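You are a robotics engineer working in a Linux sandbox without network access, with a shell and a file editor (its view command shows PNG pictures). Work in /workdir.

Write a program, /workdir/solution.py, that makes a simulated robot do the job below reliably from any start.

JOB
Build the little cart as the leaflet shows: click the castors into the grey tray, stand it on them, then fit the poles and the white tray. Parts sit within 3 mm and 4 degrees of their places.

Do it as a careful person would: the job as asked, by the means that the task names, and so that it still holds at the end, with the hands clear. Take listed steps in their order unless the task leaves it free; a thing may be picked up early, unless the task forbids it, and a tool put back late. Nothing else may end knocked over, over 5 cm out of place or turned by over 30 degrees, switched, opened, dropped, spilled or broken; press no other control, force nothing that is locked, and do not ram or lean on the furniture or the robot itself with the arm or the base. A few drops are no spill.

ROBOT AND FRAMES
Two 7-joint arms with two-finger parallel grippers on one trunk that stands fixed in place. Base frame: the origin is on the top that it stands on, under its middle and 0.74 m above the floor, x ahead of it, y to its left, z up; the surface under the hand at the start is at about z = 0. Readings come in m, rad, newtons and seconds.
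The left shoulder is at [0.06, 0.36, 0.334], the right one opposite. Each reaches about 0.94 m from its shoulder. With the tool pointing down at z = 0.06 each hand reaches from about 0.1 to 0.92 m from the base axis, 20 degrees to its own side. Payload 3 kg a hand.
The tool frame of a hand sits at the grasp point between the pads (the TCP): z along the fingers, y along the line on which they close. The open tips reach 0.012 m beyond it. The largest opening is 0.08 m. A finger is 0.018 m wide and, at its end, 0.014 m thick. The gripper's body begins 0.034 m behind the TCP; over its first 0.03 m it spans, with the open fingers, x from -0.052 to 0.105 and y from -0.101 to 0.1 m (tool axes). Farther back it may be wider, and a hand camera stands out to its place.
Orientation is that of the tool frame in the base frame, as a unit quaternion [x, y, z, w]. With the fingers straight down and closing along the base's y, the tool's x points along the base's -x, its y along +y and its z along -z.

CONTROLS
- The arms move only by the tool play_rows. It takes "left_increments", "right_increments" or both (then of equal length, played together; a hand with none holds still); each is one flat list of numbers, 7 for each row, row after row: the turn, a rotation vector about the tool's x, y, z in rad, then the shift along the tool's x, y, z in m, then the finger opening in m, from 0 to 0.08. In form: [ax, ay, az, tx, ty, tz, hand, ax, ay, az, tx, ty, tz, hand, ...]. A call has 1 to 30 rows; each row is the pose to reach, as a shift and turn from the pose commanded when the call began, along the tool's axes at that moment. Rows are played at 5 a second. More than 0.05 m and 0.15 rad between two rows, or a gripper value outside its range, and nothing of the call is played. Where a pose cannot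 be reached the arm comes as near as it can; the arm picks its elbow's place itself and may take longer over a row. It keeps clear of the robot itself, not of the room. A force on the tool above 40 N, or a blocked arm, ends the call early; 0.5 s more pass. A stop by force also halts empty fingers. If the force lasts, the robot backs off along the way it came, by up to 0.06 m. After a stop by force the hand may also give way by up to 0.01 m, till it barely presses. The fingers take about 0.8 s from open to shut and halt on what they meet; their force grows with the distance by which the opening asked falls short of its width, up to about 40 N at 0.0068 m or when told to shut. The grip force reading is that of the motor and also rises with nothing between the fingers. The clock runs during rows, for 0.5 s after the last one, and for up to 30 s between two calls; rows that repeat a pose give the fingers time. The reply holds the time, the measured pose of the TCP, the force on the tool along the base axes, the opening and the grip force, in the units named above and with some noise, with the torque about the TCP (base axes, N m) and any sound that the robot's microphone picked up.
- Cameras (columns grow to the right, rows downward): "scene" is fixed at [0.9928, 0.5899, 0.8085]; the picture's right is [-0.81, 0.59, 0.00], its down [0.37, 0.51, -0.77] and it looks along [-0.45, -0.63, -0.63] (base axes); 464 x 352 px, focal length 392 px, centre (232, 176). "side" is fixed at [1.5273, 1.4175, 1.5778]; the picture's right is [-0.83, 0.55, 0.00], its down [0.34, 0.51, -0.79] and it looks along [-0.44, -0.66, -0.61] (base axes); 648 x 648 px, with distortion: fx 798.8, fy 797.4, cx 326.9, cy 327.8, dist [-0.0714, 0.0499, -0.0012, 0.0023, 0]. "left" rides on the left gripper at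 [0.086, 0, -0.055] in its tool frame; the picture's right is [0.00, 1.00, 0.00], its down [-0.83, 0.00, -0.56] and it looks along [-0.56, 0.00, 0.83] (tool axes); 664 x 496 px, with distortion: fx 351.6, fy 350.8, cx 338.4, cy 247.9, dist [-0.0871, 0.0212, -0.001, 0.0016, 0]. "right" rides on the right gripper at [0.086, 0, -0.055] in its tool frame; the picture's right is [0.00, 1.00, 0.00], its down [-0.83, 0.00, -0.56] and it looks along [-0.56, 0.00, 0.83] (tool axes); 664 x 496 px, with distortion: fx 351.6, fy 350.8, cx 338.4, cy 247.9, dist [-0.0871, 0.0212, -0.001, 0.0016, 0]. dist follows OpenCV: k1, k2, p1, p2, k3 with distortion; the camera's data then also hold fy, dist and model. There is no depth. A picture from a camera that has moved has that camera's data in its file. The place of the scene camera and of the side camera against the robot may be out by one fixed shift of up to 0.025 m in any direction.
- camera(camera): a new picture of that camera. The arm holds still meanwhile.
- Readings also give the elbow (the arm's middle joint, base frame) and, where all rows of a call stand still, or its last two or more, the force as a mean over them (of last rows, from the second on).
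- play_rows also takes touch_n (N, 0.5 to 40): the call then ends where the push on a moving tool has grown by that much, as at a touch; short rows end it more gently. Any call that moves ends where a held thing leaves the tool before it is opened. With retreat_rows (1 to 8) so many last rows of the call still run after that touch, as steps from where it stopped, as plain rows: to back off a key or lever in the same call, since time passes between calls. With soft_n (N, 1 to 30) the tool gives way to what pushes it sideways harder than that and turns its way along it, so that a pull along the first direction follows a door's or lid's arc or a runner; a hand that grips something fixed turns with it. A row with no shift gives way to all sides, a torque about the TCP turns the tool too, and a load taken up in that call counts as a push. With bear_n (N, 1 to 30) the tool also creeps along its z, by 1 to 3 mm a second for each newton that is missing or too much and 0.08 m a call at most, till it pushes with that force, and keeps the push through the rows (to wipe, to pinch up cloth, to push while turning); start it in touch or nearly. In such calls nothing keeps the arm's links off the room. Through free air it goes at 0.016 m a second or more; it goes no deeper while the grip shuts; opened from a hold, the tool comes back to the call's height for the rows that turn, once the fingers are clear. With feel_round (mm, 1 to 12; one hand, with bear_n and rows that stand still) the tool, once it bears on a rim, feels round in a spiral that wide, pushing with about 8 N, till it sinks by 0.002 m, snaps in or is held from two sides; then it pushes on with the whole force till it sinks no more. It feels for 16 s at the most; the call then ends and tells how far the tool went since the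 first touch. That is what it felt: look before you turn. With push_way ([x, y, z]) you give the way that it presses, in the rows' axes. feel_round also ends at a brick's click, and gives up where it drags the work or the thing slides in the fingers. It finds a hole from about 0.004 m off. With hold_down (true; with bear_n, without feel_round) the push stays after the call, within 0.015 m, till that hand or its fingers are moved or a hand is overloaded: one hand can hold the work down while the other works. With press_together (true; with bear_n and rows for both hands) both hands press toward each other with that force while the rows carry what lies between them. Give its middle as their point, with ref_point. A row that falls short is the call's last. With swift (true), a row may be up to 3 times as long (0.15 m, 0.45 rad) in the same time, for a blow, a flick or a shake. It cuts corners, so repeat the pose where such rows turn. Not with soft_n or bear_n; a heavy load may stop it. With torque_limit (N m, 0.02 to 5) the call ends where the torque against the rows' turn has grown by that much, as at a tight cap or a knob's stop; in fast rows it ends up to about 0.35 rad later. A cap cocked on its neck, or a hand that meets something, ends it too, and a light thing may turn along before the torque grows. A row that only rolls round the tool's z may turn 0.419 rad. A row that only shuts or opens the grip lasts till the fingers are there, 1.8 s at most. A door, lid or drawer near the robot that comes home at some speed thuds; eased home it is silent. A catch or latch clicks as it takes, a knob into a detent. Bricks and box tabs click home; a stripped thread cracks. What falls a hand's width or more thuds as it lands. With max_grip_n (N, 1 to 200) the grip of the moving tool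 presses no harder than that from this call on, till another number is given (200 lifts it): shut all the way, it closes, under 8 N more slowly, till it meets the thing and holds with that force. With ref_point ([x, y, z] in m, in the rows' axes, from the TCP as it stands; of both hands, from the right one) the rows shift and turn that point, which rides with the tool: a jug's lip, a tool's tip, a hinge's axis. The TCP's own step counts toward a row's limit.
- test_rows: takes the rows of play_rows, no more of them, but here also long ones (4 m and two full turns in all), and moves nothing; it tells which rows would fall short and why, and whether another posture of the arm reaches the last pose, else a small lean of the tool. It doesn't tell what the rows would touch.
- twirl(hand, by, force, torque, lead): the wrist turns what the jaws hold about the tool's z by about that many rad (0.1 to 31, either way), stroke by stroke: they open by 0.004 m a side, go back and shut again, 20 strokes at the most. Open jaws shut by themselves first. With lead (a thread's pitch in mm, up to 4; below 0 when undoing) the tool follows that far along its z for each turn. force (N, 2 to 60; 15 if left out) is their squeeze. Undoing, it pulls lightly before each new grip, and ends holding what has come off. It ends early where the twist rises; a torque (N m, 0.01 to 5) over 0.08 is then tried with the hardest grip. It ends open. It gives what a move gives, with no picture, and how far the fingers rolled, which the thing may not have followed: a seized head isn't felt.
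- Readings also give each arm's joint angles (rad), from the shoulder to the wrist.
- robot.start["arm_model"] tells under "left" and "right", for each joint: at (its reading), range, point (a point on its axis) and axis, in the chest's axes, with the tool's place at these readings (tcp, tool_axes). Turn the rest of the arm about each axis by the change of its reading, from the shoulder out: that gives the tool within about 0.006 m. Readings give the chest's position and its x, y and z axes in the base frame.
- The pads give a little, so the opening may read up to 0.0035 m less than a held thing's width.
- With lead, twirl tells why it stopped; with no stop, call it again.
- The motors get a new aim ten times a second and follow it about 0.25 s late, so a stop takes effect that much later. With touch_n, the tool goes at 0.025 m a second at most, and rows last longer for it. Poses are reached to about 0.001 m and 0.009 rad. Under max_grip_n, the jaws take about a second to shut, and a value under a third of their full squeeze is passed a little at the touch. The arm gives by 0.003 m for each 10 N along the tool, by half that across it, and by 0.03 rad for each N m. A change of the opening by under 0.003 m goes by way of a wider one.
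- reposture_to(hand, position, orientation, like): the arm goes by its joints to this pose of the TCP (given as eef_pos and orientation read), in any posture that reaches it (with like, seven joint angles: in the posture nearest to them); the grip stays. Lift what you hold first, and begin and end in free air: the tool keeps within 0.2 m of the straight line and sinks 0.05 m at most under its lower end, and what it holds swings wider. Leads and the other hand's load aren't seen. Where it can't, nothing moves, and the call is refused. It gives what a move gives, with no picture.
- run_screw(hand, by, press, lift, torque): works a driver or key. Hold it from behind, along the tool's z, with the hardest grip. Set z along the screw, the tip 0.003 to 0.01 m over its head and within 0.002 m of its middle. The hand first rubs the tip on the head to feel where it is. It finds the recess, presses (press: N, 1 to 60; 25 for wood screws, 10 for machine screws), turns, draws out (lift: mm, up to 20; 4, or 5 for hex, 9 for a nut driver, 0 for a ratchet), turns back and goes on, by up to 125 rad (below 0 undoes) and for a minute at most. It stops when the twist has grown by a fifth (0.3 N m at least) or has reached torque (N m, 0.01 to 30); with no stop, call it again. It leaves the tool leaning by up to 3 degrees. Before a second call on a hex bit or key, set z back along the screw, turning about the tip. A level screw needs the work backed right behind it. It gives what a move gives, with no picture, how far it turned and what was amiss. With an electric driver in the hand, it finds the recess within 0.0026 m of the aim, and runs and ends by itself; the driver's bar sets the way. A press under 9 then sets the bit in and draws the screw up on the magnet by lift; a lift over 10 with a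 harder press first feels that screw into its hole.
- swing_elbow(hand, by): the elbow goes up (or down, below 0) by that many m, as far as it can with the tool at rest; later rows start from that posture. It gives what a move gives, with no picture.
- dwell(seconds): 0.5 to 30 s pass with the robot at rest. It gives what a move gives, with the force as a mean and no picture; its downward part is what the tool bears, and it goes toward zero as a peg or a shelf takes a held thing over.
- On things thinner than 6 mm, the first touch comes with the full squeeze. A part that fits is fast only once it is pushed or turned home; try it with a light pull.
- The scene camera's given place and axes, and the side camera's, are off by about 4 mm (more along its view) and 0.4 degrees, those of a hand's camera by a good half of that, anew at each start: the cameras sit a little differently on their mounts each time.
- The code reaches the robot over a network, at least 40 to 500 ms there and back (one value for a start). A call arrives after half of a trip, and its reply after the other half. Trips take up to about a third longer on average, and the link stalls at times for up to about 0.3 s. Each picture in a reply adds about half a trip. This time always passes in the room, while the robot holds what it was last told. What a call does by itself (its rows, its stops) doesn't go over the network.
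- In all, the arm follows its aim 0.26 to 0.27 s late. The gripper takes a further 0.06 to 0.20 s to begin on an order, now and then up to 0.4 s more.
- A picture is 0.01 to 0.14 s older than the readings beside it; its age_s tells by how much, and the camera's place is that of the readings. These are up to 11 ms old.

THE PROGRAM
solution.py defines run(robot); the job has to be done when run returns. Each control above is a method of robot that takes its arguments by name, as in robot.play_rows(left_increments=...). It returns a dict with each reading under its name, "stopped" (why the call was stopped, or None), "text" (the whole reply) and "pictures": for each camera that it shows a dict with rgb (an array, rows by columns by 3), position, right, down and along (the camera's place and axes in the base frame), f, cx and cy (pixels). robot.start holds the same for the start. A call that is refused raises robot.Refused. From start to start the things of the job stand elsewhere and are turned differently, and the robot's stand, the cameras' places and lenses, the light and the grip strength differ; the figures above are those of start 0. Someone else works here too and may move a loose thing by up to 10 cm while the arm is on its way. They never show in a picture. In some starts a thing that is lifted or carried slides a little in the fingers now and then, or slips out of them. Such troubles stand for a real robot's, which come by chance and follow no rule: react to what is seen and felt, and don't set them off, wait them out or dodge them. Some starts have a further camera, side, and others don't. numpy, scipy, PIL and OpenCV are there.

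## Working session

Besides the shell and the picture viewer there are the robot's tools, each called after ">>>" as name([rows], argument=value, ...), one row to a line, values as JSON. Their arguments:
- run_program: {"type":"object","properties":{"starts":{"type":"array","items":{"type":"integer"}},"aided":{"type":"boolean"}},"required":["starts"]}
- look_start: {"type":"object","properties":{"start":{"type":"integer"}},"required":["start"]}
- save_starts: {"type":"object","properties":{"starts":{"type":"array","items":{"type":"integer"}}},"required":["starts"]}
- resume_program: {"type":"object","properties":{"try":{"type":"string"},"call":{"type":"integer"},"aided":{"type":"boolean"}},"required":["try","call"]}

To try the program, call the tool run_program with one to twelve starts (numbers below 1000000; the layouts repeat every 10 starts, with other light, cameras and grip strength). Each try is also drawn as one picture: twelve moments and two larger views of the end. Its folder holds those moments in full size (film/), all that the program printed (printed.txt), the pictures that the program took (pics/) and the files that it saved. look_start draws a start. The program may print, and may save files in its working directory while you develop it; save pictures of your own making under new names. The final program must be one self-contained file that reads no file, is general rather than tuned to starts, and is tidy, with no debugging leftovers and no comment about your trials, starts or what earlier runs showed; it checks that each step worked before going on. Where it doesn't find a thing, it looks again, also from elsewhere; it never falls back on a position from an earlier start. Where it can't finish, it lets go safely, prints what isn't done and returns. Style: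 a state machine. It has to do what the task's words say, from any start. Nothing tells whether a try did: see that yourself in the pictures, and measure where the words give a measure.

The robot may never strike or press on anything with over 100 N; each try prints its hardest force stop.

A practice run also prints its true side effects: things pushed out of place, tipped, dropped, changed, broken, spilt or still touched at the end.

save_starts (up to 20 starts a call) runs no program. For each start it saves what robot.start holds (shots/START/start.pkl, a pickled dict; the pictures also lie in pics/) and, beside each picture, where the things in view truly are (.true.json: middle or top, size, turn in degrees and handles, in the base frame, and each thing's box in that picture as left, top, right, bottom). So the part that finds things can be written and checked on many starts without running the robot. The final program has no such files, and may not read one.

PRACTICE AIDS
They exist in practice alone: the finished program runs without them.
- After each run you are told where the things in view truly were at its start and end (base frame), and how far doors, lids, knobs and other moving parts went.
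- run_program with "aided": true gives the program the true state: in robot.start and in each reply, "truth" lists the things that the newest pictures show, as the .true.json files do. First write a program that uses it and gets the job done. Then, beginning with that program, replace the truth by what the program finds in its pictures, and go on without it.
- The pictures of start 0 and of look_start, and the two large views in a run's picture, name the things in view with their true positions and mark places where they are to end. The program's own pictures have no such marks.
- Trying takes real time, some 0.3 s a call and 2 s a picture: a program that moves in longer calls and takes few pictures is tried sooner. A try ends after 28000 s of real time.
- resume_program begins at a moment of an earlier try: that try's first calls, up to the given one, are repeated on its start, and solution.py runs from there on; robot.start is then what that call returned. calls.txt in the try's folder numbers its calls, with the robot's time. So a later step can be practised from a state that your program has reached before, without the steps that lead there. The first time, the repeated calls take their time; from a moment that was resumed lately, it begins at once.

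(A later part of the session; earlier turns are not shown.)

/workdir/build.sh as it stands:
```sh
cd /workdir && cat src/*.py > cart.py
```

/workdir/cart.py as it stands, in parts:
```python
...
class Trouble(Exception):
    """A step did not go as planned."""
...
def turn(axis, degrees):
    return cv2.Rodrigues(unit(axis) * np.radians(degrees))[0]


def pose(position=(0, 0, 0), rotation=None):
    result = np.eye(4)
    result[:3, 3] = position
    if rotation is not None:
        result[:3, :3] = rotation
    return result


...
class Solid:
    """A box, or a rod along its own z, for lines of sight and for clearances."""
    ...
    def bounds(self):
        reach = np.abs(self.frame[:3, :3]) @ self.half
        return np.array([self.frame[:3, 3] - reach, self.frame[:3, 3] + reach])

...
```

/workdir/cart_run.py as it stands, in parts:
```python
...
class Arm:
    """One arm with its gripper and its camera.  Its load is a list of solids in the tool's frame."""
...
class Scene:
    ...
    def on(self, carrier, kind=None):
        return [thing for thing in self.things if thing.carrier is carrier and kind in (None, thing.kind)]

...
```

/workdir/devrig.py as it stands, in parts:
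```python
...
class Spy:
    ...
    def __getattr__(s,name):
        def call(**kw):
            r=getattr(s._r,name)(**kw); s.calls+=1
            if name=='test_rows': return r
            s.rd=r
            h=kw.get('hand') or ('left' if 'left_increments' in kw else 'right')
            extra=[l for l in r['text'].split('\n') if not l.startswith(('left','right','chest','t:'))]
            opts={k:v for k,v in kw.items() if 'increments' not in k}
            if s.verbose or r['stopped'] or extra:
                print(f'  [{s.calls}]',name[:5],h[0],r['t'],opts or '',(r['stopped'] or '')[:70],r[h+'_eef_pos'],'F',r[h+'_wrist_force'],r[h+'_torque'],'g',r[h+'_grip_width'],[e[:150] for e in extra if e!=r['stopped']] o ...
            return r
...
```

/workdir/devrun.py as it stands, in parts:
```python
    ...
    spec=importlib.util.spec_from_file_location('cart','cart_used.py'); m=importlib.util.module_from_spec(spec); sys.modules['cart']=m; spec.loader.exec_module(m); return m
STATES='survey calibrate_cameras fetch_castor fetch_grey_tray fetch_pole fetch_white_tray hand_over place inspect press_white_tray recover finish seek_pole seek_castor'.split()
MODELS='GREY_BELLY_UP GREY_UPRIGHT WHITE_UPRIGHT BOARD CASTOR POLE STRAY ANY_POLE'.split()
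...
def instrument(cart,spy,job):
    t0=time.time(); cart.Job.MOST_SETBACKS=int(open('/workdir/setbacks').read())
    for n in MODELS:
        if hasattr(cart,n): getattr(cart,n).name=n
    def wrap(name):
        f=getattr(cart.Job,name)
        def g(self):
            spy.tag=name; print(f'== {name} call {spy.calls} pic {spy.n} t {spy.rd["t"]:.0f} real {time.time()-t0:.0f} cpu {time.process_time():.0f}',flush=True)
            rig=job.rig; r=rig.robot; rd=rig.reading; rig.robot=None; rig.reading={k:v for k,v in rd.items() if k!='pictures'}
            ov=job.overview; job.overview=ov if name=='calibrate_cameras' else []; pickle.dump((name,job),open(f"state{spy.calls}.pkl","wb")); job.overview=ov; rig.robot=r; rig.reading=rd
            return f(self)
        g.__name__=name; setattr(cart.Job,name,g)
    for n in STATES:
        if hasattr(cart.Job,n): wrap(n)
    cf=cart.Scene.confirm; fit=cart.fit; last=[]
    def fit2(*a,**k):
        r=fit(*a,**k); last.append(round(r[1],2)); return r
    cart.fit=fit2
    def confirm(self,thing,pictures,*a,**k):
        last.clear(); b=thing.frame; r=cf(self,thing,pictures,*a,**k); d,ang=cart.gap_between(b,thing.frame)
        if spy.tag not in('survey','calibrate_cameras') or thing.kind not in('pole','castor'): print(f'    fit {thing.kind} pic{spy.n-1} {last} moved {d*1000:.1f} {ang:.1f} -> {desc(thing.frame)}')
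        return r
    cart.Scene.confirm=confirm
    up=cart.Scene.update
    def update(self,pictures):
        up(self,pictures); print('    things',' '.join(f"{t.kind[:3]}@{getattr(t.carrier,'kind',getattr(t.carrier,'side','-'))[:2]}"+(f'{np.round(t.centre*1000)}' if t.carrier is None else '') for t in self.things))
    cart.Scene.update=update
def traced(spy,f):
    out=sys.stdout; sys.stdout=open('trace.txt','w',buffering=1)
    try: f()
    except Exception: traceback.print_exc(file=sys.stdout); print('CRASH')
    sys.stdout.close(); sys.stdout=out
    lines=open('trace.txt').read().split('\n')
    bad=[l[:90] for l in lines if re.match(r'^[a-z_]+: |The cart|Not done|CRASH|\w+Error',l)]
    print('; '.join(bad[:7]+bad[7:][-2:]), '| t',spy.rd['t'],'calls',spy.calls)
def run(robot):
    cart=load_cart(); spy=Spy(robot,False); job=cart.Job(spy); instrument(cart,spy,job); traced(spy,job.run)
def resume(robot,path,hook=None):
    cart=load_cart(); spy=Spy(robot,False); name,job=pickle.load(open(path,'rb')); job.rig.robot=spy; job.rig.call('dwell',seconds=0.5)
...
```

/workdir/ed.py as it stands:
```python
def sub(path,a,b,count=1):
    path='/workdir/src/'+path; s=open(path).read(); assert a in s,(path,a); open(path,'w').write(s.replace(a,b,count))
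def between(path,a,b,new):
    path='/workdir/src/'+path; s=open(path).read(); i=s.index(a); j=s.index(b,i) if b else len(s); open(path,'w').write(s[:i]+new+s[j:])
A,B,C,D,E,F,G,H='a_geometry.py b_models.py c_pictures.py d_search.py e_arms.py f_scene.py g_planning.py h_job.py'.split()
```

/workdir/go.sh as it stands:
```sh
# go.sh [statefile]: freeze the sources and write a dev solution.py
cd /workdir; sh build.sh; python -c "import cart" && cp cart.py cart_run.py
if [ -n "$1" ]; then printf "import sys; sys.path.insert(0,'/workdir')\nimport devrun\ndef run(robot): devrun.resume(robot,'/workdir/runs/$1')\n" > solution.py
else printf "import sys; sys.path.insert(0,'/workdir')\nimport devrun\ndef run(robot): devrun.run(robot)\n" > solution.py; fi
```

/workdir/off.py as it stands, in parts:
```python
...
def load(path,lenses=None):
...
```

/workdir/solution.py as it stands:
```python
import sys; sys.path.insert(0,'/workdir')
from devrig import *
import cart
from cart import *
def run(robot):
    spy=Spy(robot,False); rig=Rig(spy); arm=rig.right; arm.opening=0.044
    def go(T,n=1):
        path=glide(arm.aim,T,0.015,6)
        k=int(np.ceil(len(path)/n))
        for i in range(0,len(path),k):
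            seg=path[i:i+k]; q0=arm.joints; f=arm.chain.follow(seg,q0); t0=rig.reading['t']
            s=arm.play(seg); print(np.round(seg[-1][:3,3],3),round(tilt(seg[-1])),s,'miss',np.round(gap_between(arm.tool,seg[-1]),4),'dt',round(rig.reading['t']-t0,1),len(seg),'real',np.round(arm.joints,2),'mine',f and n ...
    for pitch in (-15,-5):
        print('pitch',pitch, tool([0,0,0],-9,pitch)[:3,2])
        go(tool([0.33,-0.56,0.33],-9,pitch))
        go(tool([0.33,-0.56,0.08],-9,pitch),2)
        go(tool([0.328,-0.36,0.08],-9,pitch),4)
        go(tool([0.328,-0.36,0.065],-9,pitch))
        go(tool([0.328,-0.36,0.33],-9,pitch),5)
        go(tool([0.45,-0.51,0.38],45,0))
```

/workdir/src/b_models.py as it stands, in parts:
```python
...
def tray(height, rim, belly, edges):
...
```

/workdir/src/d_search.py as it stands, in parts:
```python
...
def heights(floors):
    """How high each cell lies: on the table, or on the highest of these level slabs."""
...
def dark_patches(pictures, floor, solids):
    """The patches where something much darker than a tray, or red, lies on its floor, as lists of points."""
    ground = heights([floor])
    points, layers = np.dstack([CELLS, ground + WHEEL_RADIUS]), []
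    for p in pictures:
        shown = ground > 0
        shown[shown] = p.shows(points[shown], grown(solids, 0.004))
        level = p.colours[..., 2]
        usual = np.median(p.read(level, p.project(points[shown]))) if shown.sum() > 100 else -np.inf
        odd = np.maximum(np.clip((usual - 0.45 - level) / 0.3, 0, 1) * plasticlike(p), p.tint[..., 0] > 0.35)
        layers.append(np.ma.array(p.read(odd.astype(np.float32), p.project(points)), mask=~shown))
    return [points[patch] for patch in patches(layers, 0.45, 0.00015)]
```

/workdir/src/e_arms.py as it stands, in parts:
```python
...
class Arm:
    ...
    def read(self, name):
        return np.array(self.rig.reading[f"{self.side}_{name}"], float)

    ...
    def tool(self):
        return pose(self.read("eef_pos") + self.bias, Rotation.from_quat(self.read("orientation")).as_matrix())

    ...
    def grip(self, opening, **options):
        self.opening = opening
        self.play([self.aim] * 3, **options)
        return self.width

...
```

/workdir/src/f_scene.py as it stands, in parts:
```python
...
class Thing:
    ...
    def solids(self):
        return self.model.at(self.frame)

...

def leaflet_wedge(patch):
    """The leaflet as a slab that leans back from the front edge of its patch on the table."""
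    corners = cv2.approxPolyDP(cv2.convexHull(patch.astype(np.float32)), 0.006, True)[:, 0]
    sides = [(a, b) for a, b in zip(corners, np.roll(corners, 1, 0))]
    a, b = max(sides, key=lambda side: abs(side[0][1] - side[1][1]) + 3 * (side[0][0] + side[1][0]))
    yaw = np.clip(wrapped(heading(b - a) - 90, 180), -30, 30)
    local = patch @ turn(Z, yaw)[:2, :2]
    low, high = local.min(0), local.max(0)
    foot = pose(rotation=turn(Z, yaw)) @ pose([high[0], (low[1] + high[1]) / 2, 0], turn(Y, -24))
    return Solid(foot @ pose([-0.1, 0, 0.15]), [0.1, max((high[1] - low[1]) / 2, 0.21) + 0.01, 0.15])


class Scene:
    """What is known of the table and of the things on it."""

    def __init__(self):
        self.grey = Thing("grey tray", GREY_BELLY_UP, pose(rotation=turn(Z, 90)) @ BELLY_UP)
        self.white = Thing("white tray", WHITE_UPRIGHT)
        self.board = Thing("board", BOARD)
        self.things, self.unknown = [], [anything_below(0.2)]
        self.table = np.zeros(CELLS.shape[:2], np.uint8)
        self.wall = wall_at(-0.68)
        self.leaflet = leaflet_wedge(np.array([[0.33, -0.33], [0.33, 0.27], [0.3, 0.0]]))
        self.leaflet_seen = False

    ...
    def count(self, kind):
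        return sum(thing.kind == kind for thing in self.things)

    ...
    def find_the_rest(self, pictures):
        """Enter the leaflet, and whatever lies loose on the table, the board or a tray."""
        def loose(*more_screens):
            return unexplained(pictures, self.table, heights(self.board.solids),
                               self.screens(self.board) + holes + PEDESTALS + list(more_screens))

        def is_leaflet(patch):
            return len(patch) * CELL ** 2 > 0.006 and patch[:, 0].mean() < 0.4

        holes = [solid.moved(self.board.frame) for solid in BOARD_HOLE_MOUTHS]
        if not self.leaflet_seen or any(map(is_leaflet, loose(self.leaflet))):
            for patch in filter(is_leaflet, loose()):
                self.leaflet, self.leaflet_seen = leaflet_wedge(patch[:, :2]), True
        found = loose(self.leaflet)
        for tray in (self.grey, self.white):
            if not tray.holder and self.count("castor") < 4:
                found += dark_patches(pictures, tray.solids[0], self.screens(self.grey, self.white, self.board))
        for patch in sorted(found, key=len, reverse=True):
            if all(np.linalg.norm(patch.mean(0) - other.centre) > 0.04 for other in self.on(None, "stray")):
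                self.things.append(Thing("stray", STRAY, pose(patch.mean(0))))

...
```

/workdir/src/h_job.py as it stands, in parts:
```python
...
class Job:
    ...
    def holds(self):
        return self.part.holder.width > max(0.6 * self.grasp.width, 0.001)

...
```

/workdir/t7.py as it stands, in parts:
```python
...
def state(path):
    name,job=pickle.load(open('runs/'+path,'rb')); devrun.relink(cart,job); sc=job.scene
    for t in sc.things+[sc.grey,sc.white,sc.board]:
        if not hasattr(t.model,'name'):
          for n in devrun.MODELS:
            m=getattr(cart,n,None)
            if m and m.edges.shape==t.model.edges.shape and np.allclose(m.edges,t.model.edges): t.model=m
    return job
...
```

```bash
cd /workdir && python - <<'EOF'
s=open('devrun.py').read()
s=s.replace('''    cart.Scene.update=update
''','''    cart.Scene.update=update
    import json; drops=json.load(open('/workdir/drops')); rng=np.random.default_rng(int(abs(spy.start['right_eef_pos'][0]*1e4+spy.start['right_wrist_force'][0]*10))+drops.get('seed',0)); arun=cart.Arm.run; dropped=[]
    def run2(self,poses,**o):
        kind=job.part and job.part.kind
        if self.load and len(poses)>12 and spy.tag in('place','hand_over') and drops.get(kind,0)>0 and job.part.holder is self:
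            drops[kind]-=1; k=int(len(poses)*rng.uniform(0.2,0.9)); arun(self,poses[:k],**o); w=self.width
            self.grip(min(0.08,w+0.012)); self.grip(0.0); print('  DROPPED',kind,self.tool[:3,3],self.width)
            if not job.holds(): raise cart.Trouble('dropped on purpose')
            poses=poses[k:]
        return arun(self,poses,**o)
    cart.Arm.run=run2
''').replace("'survey calibrate_cameras","'set_down survey calibrate_cameras")
open('devrun.py','w').write(s)
EOF
echo '{"castor":2,"pole":4}' > drops; echo 8 > setbacks
cat > t24.py <<'EOF'
from t7 import *
import re
for run in sys.argv[1:]:
    tr=open(f'runs/{run}/trace.txt').read(); st=re.findall(r'== (\w+) call (\d+) pic (\d+)',tr)
    last=state(f'{run}/state{st[-1][1]}.pkl'); pics,_=load(run,{'left':last.left.lens,'right':last.right.lens})
    for (n,c,k),(n2,c2,k2) in zip(st,st[1:]):
        if n!='survey' or int(k2)-int(k)<2: continue
        j=state(f'{run}/state{c2}.pkl'); sc=j.scene; S=pics[int(k):int(k2)]
        if j.part: continue
        sc.leaflet_seen=False; t=time.time(); sc.update(S)
        print(run,c,len(S),round(time.time()-t,1),sc.count('castor'),sc.count('pole'),sc.leaflet.bounds[1,0].round(3),[np.round(x.centre,3) for x in sc.on(None,'stray')])
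EOF
python t24.py 022_start2 022_start3 021_start4 021_start6 021_start1
```

```text
022_start2 0 4 5.4 4 4 0.309 []
022_start2 126 4 3.5 4 4 0.309 []
022_start2 197 4 2.1 4 4 0.309 []
022_start2 207 4 1.8 4 4 0.306 []
022_start2 217 2 1.4 4 4 0.31 [array([ 0.136, -0.358,  0.02 ])]
022_start2 223 4 2.1 4 4 0.307 []
022_start3 0 4 5.8 2 4 0.271 [array([ 0.329, -0.358,  0.021]), array([ 0.542, -0.61 ,  0.02 ])]
022_start3 115 4 2.9 3 4 0.271 [array([ 0.329, -0.359,  0.021])]
022_start3 130 4 3.1 3 4 0.268 [array([ 0.33 , -0.357,  0.021])]
022_start3 145 2 1.5 3 4 0.268 [array([ 0.329, -0.354,  0.021]), array([0.416, 0.015, 0.049]), array([0.562, 0.01 , 0.049])]
022_start3 156 4 3.2 3 4 0.27 [array([ 0.33 , -0.357,  0.02 ]), array([0.558, 0.01 , 0.05 ])]
021_start4 0 3 3.4 4 4 0.306 []
021_start4 43 4 3.9 3 4 0.365 []
021_start4 103 4 3.1 3 4 0.365 []
021_start4 116 4 2.9 3 4 0.365 [array([0.636, 0.3  , 0.044])]
021_start6 0 4 6.7 3 4 0.272 [array([ 0.372, -0.612,  0.02 ]), array([0.318, 0.272, 0.044])]
021_start6 10 4 5.1 3 4 0.272 [array([ 0.372, -0.612,  0.02 ]), array([0.318, 0.274, 0.044])]
021_start6 123 4 3.5 3 4 0.272 [array([ 0.371, -0.612,  0.02 ]), array([0.318, 0.272, 0.044])]
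021_start6 140 4 3.8 3 4 0.274 [array([ 0.372, -0.615,  0.02 ])]
021_start6 157 2 1.8 3 4 0.274 [array([ 0.369, -0.617,  0.021]), array([0.318, 0.276, 0.044])]
021_start6 170 4 4.0 3 4 0.272 [array([ 0.371, -0.612,  0.02 ]), array([0.316, 0.272, 0.044]), array([0.562, 0.314, 0.044])]
021_start1 0 4 4.8 2 4 0.291 [array([0.497, 0.309, 0.02 ]), array([ 0.328, -0.522,  0.02 ]), array([ 0.7  , -0.191,  0.02 ])]
```

```bash
cd /workdir && cat > e10.py <<'EOF'
from ed import *
between(F,'def leaflet_wedge(patch):','class Scene:','''def leaflet_wedge(foot, width):
    """The leaflet as a slab that leans back from the middle of its front edge."""
    return Solid(foot @ pose(rotation=turn(Y, -24)) @ pose([-0.1, 0, 0.15]), [0.1, width / 2 + 0.01, 0.15])


def leaflet_from(patch):
    """The leaflet's wedge from the longest straight stretch in the front of its patch."""
    front = np.array([(patch[patch[:, 1] == y, 0].max(), y, 0) for y in np.unique(patch[:, 1])])
    stretches = [(yaw, local[np.abs(local[:, 0] - x) < 0.003]) for yaw in range(-30, 31)
                 for local in [front @ turn(Z, yaw)] for x in local[::3, 0]]
    yaw, edge = max(stretches, key=lambda stretch: len(stretch[1]))
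    sideways = (patch @ turn(Z, yaw))[:, 1]
    middle = [edge[:, 0].mean() + 0.004, (sideways.min() + sideways.max()) / 2, 0]
    return leaflet_wedge(pose(rotation=turn(Z, yaw)) @ pose(middle), max(np.ptp(sideways), 0.42))


''')
sub(F,'leaflet_wedge(np.array([[0.33, -0.33], [0.33, 0.27], [0.3, 0.0]]))','leaflet_wedge(pose([0.33, -0.03, 0]), 0.6)')
sub(F,'leaflet_wedge(patch[:, :2]), True','leaflet_from(patch), True')
sub(F,'dark_patches(pictures, tray.solids[0],','dark_patches(pictures, tray.solids[0],')
sub(D,'    ground = heights([floor])\n','    ground = heights([Solid(floor.frame, floor.half - (0.012, 0.012, 0))])\n')
EOF
python e10.py; sed -i 's/sc.leaflet.bounds\[1,0\].round(3)/sc.leaflet.bounds[1,0].round(3),sc.leaflet.bounds[:,1].round(3),round(heading(sc.leaflet.frame[:3,0]))/' t24.py; python t24.py 022_start3 021_start4 021_start6; python - <<'EOF'
import json,glob
for s in range(10):
    for f in glob.glob(f'/workdir/shots/{s}/**/*.true.json',recursive=True):
        t=[x for x in json.load(open(f)) if 'leaflet' in x['name']] if isinstance(json.load(open(f)),list) else None
        if t: print(s,t[0]['centre'],t[0].get('size'),t[0]['yaw']); break
EOF
```

```text
022_start3 0 4 5.5 2 4 0.272 [-0.293  0.161] -1 [array([ 0.329, -0.358,  0.021]), array([ 0.542, -0.61 ,  0.02 ])]
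022_start3 115 4 3.8 3 4 0.272 [-0.293  0.161] -1 [array([ 0.329, -0.359,  0.021])]
022_start3 130 4 4.0 3 4 0.269 [-0.298  0.16 ] -1 [array([ 0.33 , -0.357,  0.021])]
022_start3 145 2 1.6 3 4 0.268 [-0.314  0.165] -1 [array([ 0.329, -0.354,  0.021])]
022_start3 156 4 3.7 3 4 0.272 [-0.298  0.163] -1 [array([ 0.33 , -0.357,  0.02 ])]
021_start4 0 3 4.4 4 4 0.31 [-0.236  0.218] 1 []
021_start4 43 4 3.8 3 4 0.309 [-0.236  0.218] 1 [array([ 0.331, -0.087,  0.02 ])]
021_start4 103 4 3.2 3 4 0.309 [-0.236  0.218] 1 [array([ 0.331, -0.087,  0.02 ])]
021_start4 116 4 3.8 3 4 0.307 [-0.247  0.223] 1 [array([ 0.329, -0.086,  0.02 ])]
021_start6 0 4 8.8 3 4 0.276 [-0.268  0.18 ] 0 [array([ 0.372, -0.612,  0.02 ])]
021_start6 10 4 7.0 3 4 0.276 [-0.268  0.18 ] 0 [array([ 0.372, -0.612,  0.02 ])]
021_start6 123 4 4.1 3 4 0.276 [-0.268  0.204] 0 [array([ 0.371, -0.612,  0.02 ])]
021_start6 140 4 4.8 3 4 0.278 [-0.286  0.184] -1 [array([ 0.372, -0.615,  0.02 ])]
021_start6 157 2 1.9 3 4 0.274 [-0.289  0.183] -1 [array([ 0.369, -0.617,  0.021])]
021_start6 170 4 4.8 3 4 0.276 [-0.276  0.192] 0 [array([ 0.371, -0.612,  0.02 ])]
```

```bash
cd /workdir && sh go.sh
```

```text
(no output)
```

>>> run_program(starts=[2,7])

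```text
start 2: the program ran to its end; ended at 921 s after 344 calls; force stops 0; side effects: none; picture: runs/025_start2/film.png
truly, at the start (base frame, m): grey cart tray middle [0.483, -0.058, 0.021], turned 84.0 degrees; cart pole middle [0.465, -0.443, 0.099], turned 0.0 degrees; cart pole middle [0.465, -0.363, 0.099], turned 0.0 degrees; cart pole middle [0.395, -0.443, 0.099], turned 0.0 degrees; cart pole middle [0.395, -0.363, 0.099], turned 0.0 degrees; white cart tray middle [0.567, 0.244, 0.021], turned 4.0 degrees; castor middle [0.615, -0.443, 0.043], turned 90.0 degrees; castor middle [0.615, -0.363, 0.043], turned 90.0 degrees; castor middle [0.535, -0.443, 0.043], turned 90.0 degrees; castor middle [0.535, -0.363, 0.043], turned 90.0 degrees; cart parts board middle [0.51, -0.403, 0.02], turned 90.0 degrees
truly, at the end (base frame, m): grey cart tray middle [0.48, -0.071, 0.068], turned -90.0 degrees; cart pole middle [0.465, -0.036, 0.153], turned 0.0 degrees; cart pole middle [0.401, -0.193, 0.155], turned 0.0 degrees; cart pole middle [0.394, -0.445, 0.047], turned -1.0 degrees; cart pole middle [0.402, 0.053, 0.155], turned 7.0 degrees; white cart tray middle [0.567, 0.244, 0.021], turned 4.0 degrees; castor middle [0.547, -0.194, 0.03], turned -90.0 degrees; castor middle [0.548, 0.052, 0.03], turned -90.0 degrees; castor middle [0.391, -0.193, 0.03], turned -90.0 degrees; castor middle [0.392, 0.053, 0.03], turned -90.0 degrees; cart parts board middle [0.51, -0.403, 0.02], turned 90.0 degrees
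place: dropped on purpose; place: dropped on purpose; place: dropped on purpose; place: dropped on purpose; place: dropped on purpose; fetch_pole: no further pole is found; fetch_pole: no further pole is found; fetch_pole: no further pole is found; Not done: fitting the poles, fitting the white tray. | t 921.0 calls 344

start 7: the program ran to its end; ended at 1136 s after 477 calls; force stops 1, the hardest at 40 N; side effects: none; picture: runs/025_start7/film.png
truly, at the start (base frame, m): grey cart tray middle [0.471, -0.125, 0.021], turned 88.0 degrees; cart pole middle [0.465, -0.493, 0.099], turned 0.0 degrees; cart pole middle [0.465, -0.413, 0.099], turned 0.0 degrees; cart pole middle [0.395, -0.493, 0.099], turned 0.0 degrees; cart pole middle [0.395, -0.413, 0.099], turned 0.0 degrees; white cart tray middle [0.464, 0.212, 0.021], turned -176.0 degrees; castor middle [0.615, -0.493, 0.043], turned 90.0 degrees; castor middle [0.571, -0.332, 0.021], turned 82.0 degrees; castor middle [0.535, -0.493, 0.043], turned 90.0 degrees; castor middle [0.449, -0.553, 0.022], turned -5.0 degrees; cart parts board middle [0.51, -0.453, 0.02], turned 90.0 degrees
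truly, at the end (base frame, m): grey cart tray middle [0.501, -0.072, 0.068], turned -90.0 degrees; cart pole middle [0.461, -0.557, 0.036], turned -7.0 degrees; cart pole middle [0.464, -0.15, 0.153], turned 0.0 degrees; cart pole middle [0.422, -0.033, 0.153], turned -2.0 degrees; cart pole middle [0.423, -0.195, 0.155], turned 0.0 degrees; white cart tray middle [0.464, 0.212, 0.021], turned -176.0 degrees; castor middle [0.412, 0.051, 0.03], turned -90.0 degrees; castor middle [0.569, -0.194, 0.03], turned -90.0 degrees; castor middle [0.413, -0.195, 0.03], turned -89.0 degrees; castor middle [0.568, 0.052, 0.03], turned -90.0 degrees; cart parts board middle [0.51, -0.453, 0.02], turned 90.0 degrees
place: dropped on purpose; fetch_castor: the right arm has no clear way; place: dropped on purpose; fetch_castor: the fingers met something above the castor; place: dropped on purpose; place: dropped on purpose; place: dropped on purpose; fetch_pole: no further pole is found; Not done: fitting the poles, fitting the white tray. | t 1136.4 calls 477
```

```bash
cd /workdir; for r in 025_start2 025_start7; do echo $r; grep -v "    fit \|hold \|  miss\|touch_n" runs/$r/trace.txt | cut -c1-200 | sed 's/ real.*//' | grep -v "== recover\|== place" | head -70; done
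```

```text
025_start2
== survey call 0 pic 0 t 0
    things boa@-[ 510. -400.   -0.] pol@bo pol@bo pol@bo pol@bo cas@bo cas@bo cas@bo cas@bo whi@-[568. 244.  44.] gre@-[484. -58.   5.]
== calibrate_cameras call 9 pic 4 t 19
calibrated 0.9429291459131741
calibrated 0.949160953679683
    things boa@-[ 510. -403.   -0.] whi@-[568. 244.  41.] gre@-[484. -58.   0.] pol@bo pol@bo pol@bo pol@bo cas@bo cas@bo cas@bo cas@bo
== fetch_castor call 30 pic 14 t 89
plan right castor [ 0.6165 -0.363   0.052 ] tilts 0.6471151966790729 0.06644457174631434 [ 0.3849 -0.1724  0.069 ]
  DROPPED castor [ 0.6162 -0.2837  0.1066] 0.0001
place: dropped on purpose
== survey call 43 pic 16 t 133
    things boa@-[ 510. -403.    0.] whi@-[568. 244.  41.] gre@-[484. -58.   0.] pol@bo pol@bo pol@bo pol@bo cas@bo cas@bo cas@bo str@-[ 574. -281.   21.]
== fetch_castor call 53 pic 20 t 157
plan right castor [ 0.6162 -0.4424  0.0518] tilts 0.16777227693003768 0.03624601785226067 [ 0.3848 -0.1723  0.069 ]
  DROPPED castor [ 0.4985 -0.1739  0.1209] 0.0001
place: dropped on purpose
== survey call 65 pic 22 t 194
    things boa@-[ 510. -403.    0.] whi@-[567. 244.  41.] gre@-[484. -58.  -0.] pol@bo pol@bo pol@bo pol@bo cas@bo cas@bo str@-[ 576. -284.   21.] str@-[ 482. -164.   49.]
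== fetch_castor call 75 pic 26 t 218
plan right castor [ 0.5362 -0.3626  0.0517] tilts 0.40813685104056857 0.01347098612703134 [ 0.3848 -0.1718  0.0685]
  high 0.3 True [-0.8 -1.2  5. ]
== fetch_castor call 102 pic 29 t 285
plan right castor [ 0.5362 -0.4431  0.0517] tilts 10.382819178609036 10.038144015467296 [0.4054 0.0731 0.0693]
  high -0.0 True [0.9 0.9 0.5]
== fetch_castor call 118 pic 32 t 323
stray [ 0.5761 -0.2836  0.0205] [ 0.5707 -0.2819  0.0226] [ 0.7173 -0.0625 -0.6939] 0.8237166589503149
stray [ 0.4816 -0.1636  0.0485] [ 0.4763 -0.1738  0.0517] [ 0.5399 -0.0509 -0.8402] 0.6525431316609255
plan right castor [ 0.5707 -0.2819  0.0226] tilts 6.064243744883858 40.053237266697934 [ 0.5411 -0.1857  0.0695]
  high 0.3 True [ 0.3  1.1 -0.2]
== fetch_castor call 163 pic 39 t 422
plan right castor [ 0.4763 -0.1738  0.0517] tilts 12.8919328973055 20.056660808481894 [0.5623 0.0583 0.0699]
  high -0.2 True [-1.   0.   7.9]
== fetch_grey_tray call 184 pic 45 t 485
plan right grey tray [ 0.4855 -0.0563  0.0015] tilts 0.018818956204902433 90.00000000009003 [0.48 0.04 0.27]
== hand_over call 195 pic 48 t 512
new seat [ 0.48  -0.07   0.089]
  high 0.5 False [ 0.6  0.5 -0.2]
== fetch_pole call 216 pic 52 t 580
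plan right pole [ 0.4656 -0.3631  0.0995] tilts 0.41799499941416046 0.00011459665254114654 [ 0.402 -0.193  0.155]
  high -1.1 False [-1.2  0.6  2.9]
== fetch_pole call 235 pic 55 t 627
plan right pole [ 0.4664 -0.443   0.0994] tilts 0.4628435907539463 0.022858091708932004 [0.4017 0.0531 0.1559]
  DROPPED pole [ 0.4644 -0.034   0.2734] 0.0
place: dropped on purpose
== survey call 247 pic 57 t 657
    things boa@-[ 511. -403.    0.] whi@-[567. 244.  41.] gre@-[481. -70.  89.] pol@gr cas@gr cas@gr cas@gr cas@gr pol@bo pol@bo
== fetch_pole call 257 pic 61 t 681
plan right pole [ 0.3952 -0.3636  0.0994] tilts 0.36913729566987746 0.01660822791873683 [0.4031 0.0526 0.1552]
  [267] play_ r 714.5   [0.4011, 0.0511, 0.4126] F [-0.4, -0.1, 0.3] [-0.01, -0.03, -0.02] g 0.0264 ['heard: thud']
  DROPPED pole [0.4019 0.0516 0.413 ] 0.0
place: dropped on purpose
== survey call 269 pic 63 t 718
    things boa@-[ 511. -403.    1.] whi@-[568. 245.  41.] gre@-[482. -70.  89.] pol@gr cas@gr cas@gr cas@gr cas@gr pol@bo
== fetch_pole call 279 pic 67 t 742
plan right pole [ 0.3966 -0.4432  0.1002] tilts 0.06361333323112645 0.007751799308644108 [0.4044 0.0535 0.1549]
  [289] play_ r 773.2   [0.3987, -0.3566, 0.432] F [0.2, 0.1, -0.6] [-0.03, 0.03, 0.01] g 0.0271 ['heard: thud']
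  DROPPED pole [ 0.3994 -0.3565  0.4327] 0.0
place: dropped on purpose
== survey call 291 pic 69 t 777
    things boa@-[ 511. -403.    1.] whi@-[568. 244.  41.] gre@-[479. -71.  89.] pol@gr cas@gr cas@gr cas@gr cas@gr str@-[ 386. -505.   31.] str@-[ 402. -398.   61.]
== fetch_pole call 297 pic 71 t 791
fetch_pole: no further pole is found
== survey call 297 pic 71 t 791
    things boa@-[ 511. -403.    1.] whi@-[568. 244.  41.] gre@-[481. -70.  89.] pol@gr cas@gr cas@gr cas@gr cas@gr unk@bo unk@bo str@-[ 387. -504.   25.] str@-[ 398. -404.   61.]
== fetch_pole call 307 pic 75 t 815
fetch_pole: no further pole is found
== survey call 307 pic 75 t 815
    things boa@-[ 510. -403.    1.] whi@-[567. 244.  41.] gre@-[481. -70.  89.] pol@gr cas@gr cas@gr cas@gr cas@gr unk@bo unk@bo str@-[ 386. -505.   25.]
== fetch_pole call 317 pic 79 t 842
fetch_pole: no further pole is found
025_start7
== survey call 0 pic 0 t 0
    things boa@-[ 506. -457.    1.] pol@bo pol@bo pol@bo pol@bo cas@bo cas@bo whi@-[461. 213.  37.] gre@-[ 468. -124.   -4.] str@-[ 575. -333.   21.] str@-[ 444. -555.   25.]
== calibrate_cameras call 9 pic 4 t 17
calibrated 0.9656067582121056
calibrated 0.9364765582423848
    things boa@-[ 509. -453.    0.] whi@-[463. 213.  40.] gre@-[ 470. -125.    1.] pol@bo pol@bo pol@bo pol@bo cas@bo cas@bo str@-[ 576. -330.   21.] str@-[ 448. -551.   24.]
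== fetch_castor call 31 pic 14 t 81
plan right castor [ 0.6144 -0.4925  0.0513] tilts 0.652705755067275 0.019342629360451852 [ 0.3783 -0.2447  0.0692]
  high 0.3 True [ 0.  -0.3 -0.1]
  [50] play_ r 126.2   [0.3786, -0.2448, 0.0703] F [0.0, 0.0, 0.2] [0.03, -0.03, 0.03] g 0.0565 ['stops so far: 1, the hardest at 40 N']
  [51] play_ r 127.4   [0.3791, -0.2451, 0.1148] F [0.1, -0.3, -0.7] [0.02, 0.02, -0.03] g 0.0565 ['stops so far: 1, the hardest at 40 N']
== fetch_castor call 51 pic 17 t 127
plan right castor [ 0.5344 -0.4927  0.0512] tilts 9.629989694449469 10.01376931657245 [0.3868 0.0006 0.069 ]
  [52] play_ r 134.7   [0.5101, -0.2449, 0.1915] F [-0.6, -0.6, -0.4] [0.0, -0.01, 0.0] g 0.0565 ['stops so far: 1, the hardest at 40 N']
  [53] play_ r 138.4   [0.5348, -0.4928, 0.1929] F [0.0, 0.3, 0.6] [0.03, 0.01, 0.0] g 0.0565 ['stops so far: 1, the hardest at 40 N']
  [55] play_ r 141.5   [0.5354, -0.4928, 0.0982] F [0.2, -0.9, -0.1] [0.0, 0.0, 0.0] g 0.0565 ['stops so far: 1, the hardest at 40 N']
  [57] play_ r 144.4   [0.5353, -0.4926, 0.0982] F [-0.5, -0.3, -1.0] [0.02, 0.03, 0.0] g 0.0565 ['stops so far: 1, the hardest at 40 N']
  [59] play_ r 148.7   [0.5351, -0.4931, 0.0532] F [-0.3, 0.6, 0.3] [-0.02, -0.02, 0.0] g 0.0355 ['stops so far: 1, the hardest at 40 N']
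  [60] play_ r 150.5   [0.5349, -0.4924, 0.0983] F [0.3, -0.6, 1.2] [-0.02, -0.01, -0.02] g 0.0355 ['stops so far: 1, the hardest at 40 N']
  [61] play_ r 153.4   [0.5346, -0.3481, 0.1668] F [-0.5, -0.4, -0.6] [-0.01, 0.04, 0.01] g 0.0355 ['stops so far: 1, the hardest at 40 N']
  [62] play_ r 154.8   [0.5343, -0.3479, 0.1668] F [0.7, 0.4, -0.2] [-0.04, -0.01, -0.04] g 0.0473 ['heard: thud', 'stops so far: 1, the hardest at 40 N']
  [63] play_ r 156.7   [0.5343, -0.3479, 0.1668] F [-0.3, 0.6, 0.2] [-0.01, -0.06, 0.0] g 0.0001 ['stops so far: 1, the hardest at 40 N']
  DROPPED castor [ 0.5334 -0.3479  0.1676] 0.0001
place: dropped on purpose
  [64] play_ r 158.3   [0.5343, -0.3479, 0.1667] F [-0.4, 0.3, -0.5] [-0.03, 0.01, 0.02] g 0.0556 ['stops so far: 1, the hardest at 40 N']
== survey call 64 pic 19 t 158
  [65] play_ r 165.0   [0.4661, -0.4822, 0.3796] F [0.1, 1.1, -0.9] [-0.02, -0.03, 0.04] g 0.0556 ['stops so far: 1, the hardest at 40 N']
  [66] play_ r 166.6   [0.4514, -0.5095, 0.3792] F [-0.3, 0.4, 0.1] [0.0, -0.03, 0.03] g 0.0556 ['stops so far: 1, the hardest at 40 N']
  [67] play_ l 170.5   [0.5645, 0.0503, 0.3878] F [-0.2, 0.6, 0.3] [0.01, 0.0, -0.01] g 0.0801 ['stops so far: 1, the hardest at 40 N']
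  [69] play_ l 173.5   [0.5656, 0.3197, 0.388] F [0.3, -0.5, 0.0] [0.0, -0.04, 0.02] g 0.0801 ['stops so far: 1, the hardest at 40 N']
  [71] play_ l 176.8   [0.4513, 0.43, 0.38] F [0.3, 0.1, -0.6] [0.0, 0.01, 0.02] g 0.0801 ['stops so far: 1, the hardest at 40 N']
  [72] play_ r 179.8   [0.5651, -0.5309, 0.3869] F [0.0, -0.1, -0.9] [0.0, 0.0, 0.03] g 0.0556 ['stops so far: 1, the hardest at 40 N']
  [74] play_ r 183.1   [0.5644, -0.2499, 0.3886] F [-0.1, 0.4, -0.3] [0.0, -0.01, -0.04] g 0.0556 ['stops so far: 1, the hardest at 40 N']
    things boa@-[ 509. -453.    0.] whi@-[463. 213.  41.] gre@-[ 471. -125.    1.] cas@gr pol@bo pol@bo pol@bo pol@bo str@-[ 564. -328.   21.] str@-[ 448. -551.   24.] str@-[ 400. -298.   20.]
== fetch_castor call 75 pic 23 t 183
  [76] play_ r 193.5   [0.6085, -0.3284, 0.1558] F [0.1, -0.3, -0.2] [0.02, 0.02, 0.02] g 0.0556 ['stops so far: 1, the hardest at 40 N']
  [78] play_ r 195.5   [0.554, -0.3283, 0.1628] F [0.0, 0.8, 0.3] [-0.03, -0.03, 0.0] g 0.0556 ['stops so far: 1, the hardest at 40 N']
stray [ 0.5642 -0.3284  0.0205] [ 0.5663 -0.3326  0.0199] [-0.8789  0.4687  0.0885] 0.7934395455055361
  [80] play_ r 202.7   [0.5415, -0.5506, 0.1313] F [-0.2, -0.2, 0.3] [-0.01, -0.01, 0.01] g 0.0556 ['stops so far: 1, the hardest at 40 N']
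  [82] play_ r 209.8   [0.4543, -0.5601, 0.1665] F [-1.1, -0.3, 0.2] [0.01, 0.01, 0.02] g 0.0556 ['stops so far: 1, the hardest at 40 N']
stray [ 0.4482 -0.5506  0.0244] [ 0.4491 -0.5492  0.0308] [-0.051  -0.3639 -0.93  ] 0.7173602537020127
  [84] play_ r 216.3   [0.4541, -0.5602, 0.2664] F [-0.3, -0.5, -0.5] [0.04, -0.01, -0.03] g 0.0556 ['stops so far: 1, the hardest at 40 N']
  [85] repos r 218.0 {'hand': 'right', 'position': [0.44199427186773443, -0.38741617554722424, 0.26939051273007975], 'orientation': [0.8630131440828506, -0.4961955691523179, 0.04516385819585014, 0.083
  [86] repos r 219.8 {'hand': 'right', 'position': [0.3792209450891676, -0.2603046799901395, 0.24816375050382164], 'orientation': [0.8502504637321293, -0.4905772887188772, 0.16527194798457032, 0.09535
  [87] repos r 220.8 {'hand': 'right', 'position': [0.3792209450891676, -0.2603046799901395, 0.2113175619953869], 'orientation': [0.8502504637321293, -0.4905772887188772, 0.16527194798457032, 0.095358
  [88] repos r 221.8 {'hand': 'right', 'position': [0.3792209450891676, -0.2603046799901395, 0.17447137348695219], 'orientation': [0.8502504637321293, -0.4905772887188772, 0.16527194798457032, 0.09535
  [89] repos r 222.7 {'hand': 'right', 'position': [0.3792209450891676, -0.2603046799901395, 0.15604827923273482], 'orientation': [0.8502504637321293, -0.4905772887188772, 0.16527194798457034, 0.09535
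  [91] play_ r 224.8   [0.4049, -0.3069, 0.1619] F [-0.2, -0.3, 0.2] [0.0, -0.03, -0.01] g 0.0556 ['stops so far: 1, the hardest at 40 N']
stray [ 0.4003 -0.2978  0.0205] [ 0.399  -0.2991  0.0205] [-0.4945  0.8666  0.0671] 0.8748918320648008
plan right castor [ 0.5663 -0.3326  0.0199] tilts 5.0755936894462925 4.000000001814727 [ 0.64   -0.25    0.0225]
  [93] play_ r 241.3   [0.567, -0.3333, 0.165] F [-0.7, -0.3, -1.1] [0.02, 0.0, 0.01] g 0.0436 ['stops so far: 1, the hardest at 40 N']
  [95] play_ r 244.5   [0.5668, -0.3329, 0.0691] F [-0.5, -0.1, 0.1] [-0.01, 0.0, -0.02] g 0.0436 ['stops so far: 1, the hardest at 40 N']
  [97] play_ r 246.5   [0.5666, -0.3334, 0.0701] F [-0.7, 0.0, -0.1] [0.02, -0.04, 0.01] g 0.0436 ['stops so far: 1, the hardest at 40 N']
  [99] play_ r 250.6   [0.5677, -0.3332, 0.0251] F [-0.8, 0.3, -0.5] [-0.01, -0.02, -0.04] g 0.0353 ['stops so far: 1, the hardest at 40 N']
  [100] play_ r 252.4   [0.567, -0.3335, 0.0713] F [-0.1, 1.1, -0.2] [0.02, -0.01, -0.01] g 0.0353 ['stops so far: 1, the hardest at 40 N']
  [101] play_ r 254.7   [0.6427, -0.2512, 0.0524] F [-0.1, 0.4, 0.8] [0.0, -0.03, -0.02] g 0.0353 ['stops so far: 1, the hardest at 40 N']
  [103] play_ r 255.9   [0.6415, -0.2509, 0.0521] F [-0.3, -0.6, -0.1] [0.0, 0.01, -0.01] g 0.0353 ['stops so far: 1, the hardest at 40 N']
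  high -2.2 False [0.  1.2 0.2]
  [106] play_ r 260.6   [0.6414, -0.2503, 0.025] F [-0.2, 1.4, 0.8] [0.03, -0.02, -0.02] g 0.0447 ['stops so far: 1, the hardest at 40 N']
  [107] play_ r 261.9   [0.6414, -0.2503, 0.0708] F [-0.2, 0.0, -0.4] [-0.02, -0.02, 0.01] g 0.0447 ['stops so far: 1, the hardest at 40 N']
== fetch_castor call 107 pic 32 t 262
plan right castor [ 0.64   -0.25    0.0225] tilts 54.00000000020927 39.99225921447323 [ 0.544  -0.0048  0.0692]
  [108] play_ r 269.3   [0.6438, -0.2525, 0.1655] F [-0.1, 0.2, 0.0] [-0.01, 0.01, -0.03] g 0.0447 ['stops so far: 1, the hardest at 40 N']
  [109] play_ r 271.5   [0.644, -0.2537, 0.1648] F [0.2, -0.2, -1.0] [0.0, -0.02, 0.0] g 0.0447 ['stops so far: 1, the hardest at 40 N']
  [111] play_ r 274.6   [0.6451, -0.2524, 0.067] F [0.0, -0.2, -0.4] [0.0, 0.01, -0.02] g 0.0447 ['stops so far: 1, the hardest at 40 N']
  [113] play_ r 276.6   [0.644, -0.2524, 0.0674] F [0.6, 0.2, -0.3] [0.0, -0.01, -0.01] g 0.0447 ['stops so far: 1, the hardest at 40 N']
  [115] play_ r 281.0   [0.6448, -0.2529, 0.022] F [0.3, 0.4, 0.9] [0.02, 0.01, -0.03] g 0.0355 ['stops so far: 1, the hardest at 40 N']
  [116] play_ r 282.8   [0.6444, -0.253, 0.067] F [-0.3, -1.0, -1.2] [0.02, 0.0, -0.03] g 0.0355 ['stops so far: 1, the hardest at 40 N']
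  [117] play_ r 284.7   [0.6446, -0.252, 0.1109] F [0.0, 0.1, -0.8] [0.03, -0.03, 0.0] g 0.0355 ['stops so far: 1, the hardest at 40 N']
  [118] repos r 286.7 {'hand': 'right', 'position': [0.6479425334497286, -0.30437438060346, 0.0856407410636507], 'orientation': [0.44673109209560696, 0.85630218858064, -0.23858310574238045, -0.1012718
```

View /workdir/runs/025_start7/film.png

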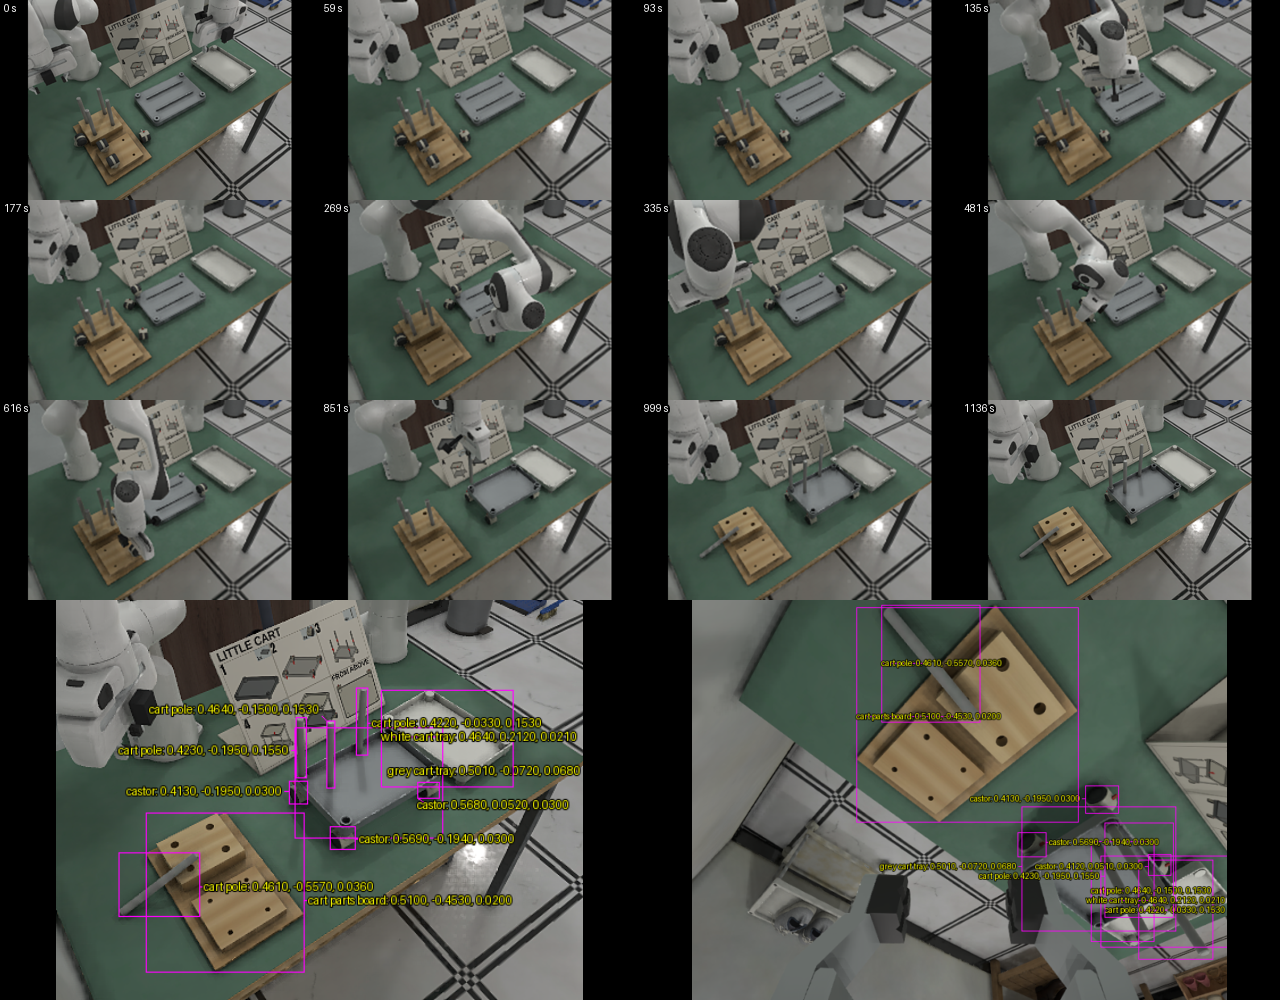

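```bash
cd /workdir && sed -i "s/('left','right','chest','t:')/('left','right','chest','t:','stops so far')/; s/opts={k:v for k,v in kw.items() if 'increments' not in k}/opts={k:v for k,v in kw.items() if 'increments' not in k and k not in('hand','position','orientation','like')}/" devrig.py
cat > tr.sh <<'EOF'
# tr.sh run pattern before after count
grep -v "^  \[[0-9]*\] [a-z_]* [lr] [0-9.]* \({'hand.*\|  \[.*\) \['stops so far[^']*'\]$" /workdir/runs/$1/trace.txt | grep -B${3:-12} -A${4:-6} -m${5:-1} -- "$2" | cut -c1-${6:-210}
EOF
sh tr.sh 025_start7 "high 0.3" 8 0 1 330; echo; sh tr.sh 025_start7 "no clear way" 8 3; echo; sh tr.sh 025_start7 "met something" 9 16
```

```text
plan right castor [ 0.6144 -0.4925  0.0513] tilts 0.652705755067275 0.019342629360451852 [ 0.3783 -0.2447  0.0692]
    fit castor pic14 [0.85] moved 2.1 3.9 -> [ 614.47 -492.99   53.38] yaw 0.12 z [ 0.0621 -0.0059 -0.9981]
    fit castor pic15 [0.88] moved 1.4 2.2 -> [ 614.15 -493.     51.97] yaw 0.15 z [ 0.0238 -0.0021 -0.9997]
== place call 40 pic 16 t 112 real 165 cpu 26
    hold 1 0.82 [-0.7  0.2  0.5] 1.1
    fit grey tray pic16 [0.85] moved 0.6 0.1 -> [ 470.74 -125.17    0.52] yaw 88.14 z [-0.0002 -0.     -1.    ]
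  miss [ 0.   0.3 16.9]
  [49] play_ r 124.7 {'touch_n': 10.0} stopped in row 10 (right hand): the force on the tool passed its limit [0.3781, -0.2452, 0.0703] F [0.0, -0.3, -0.1] [-0.04, -0.18, 0.0] g 0.0352 ['heard: snap', 'stops so far: 1, the hardest at 40 N']
  high 0.3 True [ 0.  -0.3 -0.1]

    fit grey tray pic34 [0.77] moved 1.4 0.1 -> [ 472.38 -125.77    0.46] yaw 87.83 z [-0.0003 -0.0003 -1.    ]
  [124] play_ r 293.9 {'touch_n': 3}  [0.5416, -0.0058, 0.0899] F [0.6, 1.3, -0.1] [0.0, 0.01, 0.01] g 0.0355 ['stops so far: 1, the hardest at 40 N']
  miss [ 0.  -0.5 16.7]
  [125] play_ r 297.0 {'touch_n': 10.0} stopped in row 10 (right hand): the force on the tool changed by as mu [0.5417, -0.0053, 0.0735] F [0.0, 0.6, 2.4] [-0.06, 0.34, 0.01] g 0.0355 ['heard: snap', 'stops so 
  high 0.3 True [0.  0.6 2.4]
== fetch_castor call 127 pic 35 t 300 real 471 cpu 59
plan right castor [ 0.4491 -0.5492  0.0308] tilts 18.51882601355969 40.01386917675626 [ 0.5357 -0.2512  0.069 ]
    fit castor pic35 [0.76] moved 1.2 4.7 -> [ 449.42 -548.99   31.93] yaw -94.52 z [-0.0445 -0.438  -0.8979]
fetch_castor: the right arm has no clear way
== recover call 137 pic 36 t 316 real 492 cpu 61
== survey call 137 pic 36 t 316 real 492 cpu 61
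    fit board pic39 [0.96] moved 0.2 0.0 -> [ 509.45 -452.54    0.25] yaw 0.12 z [-0.     -0.0001  1.    ]

    fit grey tray pic49 [0.95] moved 0.1 0.0 -> [ 470.   -125.25    0.61] yaw 87.70 z [-0.0003 -0.0002 -1.    ]
    things boa@-[ 510. -453.    0.] whi@-[463. 212.  41.] gre@-[ 470. -125.    1.] cas@gr cas@gr pol@bo pol@bo pol@bo pol@bo str@-[ 454. -332.   20.] str@-[ 375. -305.   20.]
== fetch_castor call 185 pic 50 t 433 real 648 cpu 82
stray [ 0.454  -0.3317  0.0205] [ 0.4537 -0.3361  0.025 ] [ 0.8726  0.4613 -0.1609] 0.7152127908377831
stray [ 0.3751 -0.3054  0.0205] [ 0.3763 -0.3077  0.0208] [-0.1362  0.9886  0.0635] 0.7905725604877504
plan right castor [ 0.4537 -0.3361  0.025 ] tilts 30.172946952763184 16.000000000203656 [ 0.64   -0.25    0.0225]
    fit castor pic54 [0.77] moved 1.3 1.4 -> [ 453.86 -336.09   23.7 ] yaw -107.12 z [ 0.8749  0.4587 -0.1555]
    fit castor pic55 [0.89] moved 0.3 0.6 -> [ 454.04 -336.02   23.53] yaw -108.90 z [ 0.8712  0.4637 -0.161 ]
  [202] play_ r 486.7 {'touch_n': 4} stopped in row 5 (right hand): the force on the tool changed by as muc [0.4572, -0.3338, 0.0587] F [0.5, -0.3, 1.2] [0.08, 0.04, -0.01] g 0.0444 ['stops so far: 1, the harde
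fetch_castor: the fingers met something above the castor
== recover call 203 pic 56 t 488 real 722 cpu 104
== survey call 203 pic 56 t 488 real 722 cpu 104
    fit board pic58 [0.98] moved 0.5 0.0 -> [ 509.22 -452.68    0.33] yaw 0.10 z [-0.0001 -0.0003  1.    ]
    fit white tray pic58 [0.95] moved 0.4 0.0 -> [462.84 212.12  40.96] yaw 4.07 z [-0.0002  0.0001  1.    ]
    fit grey tray pic58 [0.88] moved 0.3 0.0 -> [ 469.86 -125.44    0.7 ] yaw 87.74 z [-0.0003 -0.0003 -1.    ]
    things boa@-[ 509. -453.    0.] whi@-[463. 212.  41.] gre@-[ 470. -125.    1.] cas@gr cas@gr pol@bo pol@bo pol@bo pol@bo str@-[ 376. -306.   21.] str@-[ 454. -334.   20.]
== fetch_castor call 211 pic 59 t 506 real 743 cpu 107
stray [ 0.4545 -0.3343  0.0205] [ 0.4538 -0.3359  0.0243] [ 0.871   0.4658 -0.156 ] 0.7477493575144691
stray [ 0.3765 -0.3056  0.0205] [ 0.3762 -0.308   0.0207] [-0.1339  0.9894  0.0566] 0.8383824588114291
plan right castor [ 0.3762 -0.308   0.0207] tilts 13.247697006540685 14.000000000625642 [ 0.64   -0.25    0.0225]
    fit castor pic63 [0.88] moved 1.4 1.3 -> [ 376.68 -307.8    19.34] yaw 96.87 z [-0.1377  0.9874  0.0787]
    fit castor pic64 [0.83] moved 0.5 1.3 -> [ 376.86 -308.21   19.08] yaw 92.11 z [-0.1391  0.9852  0.1003]
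  [225] play_ r 562.0 {'touch_n': 4}  [0.3773, -0.3092, 0.0249] F [0.6, -0.6, 0.0] [0.0, 0.01, 0.02] g 0.0445 ['stops so far: 1, the hardest at 40 N']
== place call 227 pic 65 t 565 real 815 cpu 131
    hold 1 0.82 [-0.8 -0.1 -1. ] 2.9
  [231] play_ r 573.2 {'touch_n': 3}  [0.6403, -0.2508, 0.0322] F [-0.2, -0.3, -0.2] [-0.01, 0.03, -0.01] g 0.0354 ['stops so far: 1, the hardest at 40 N']
```

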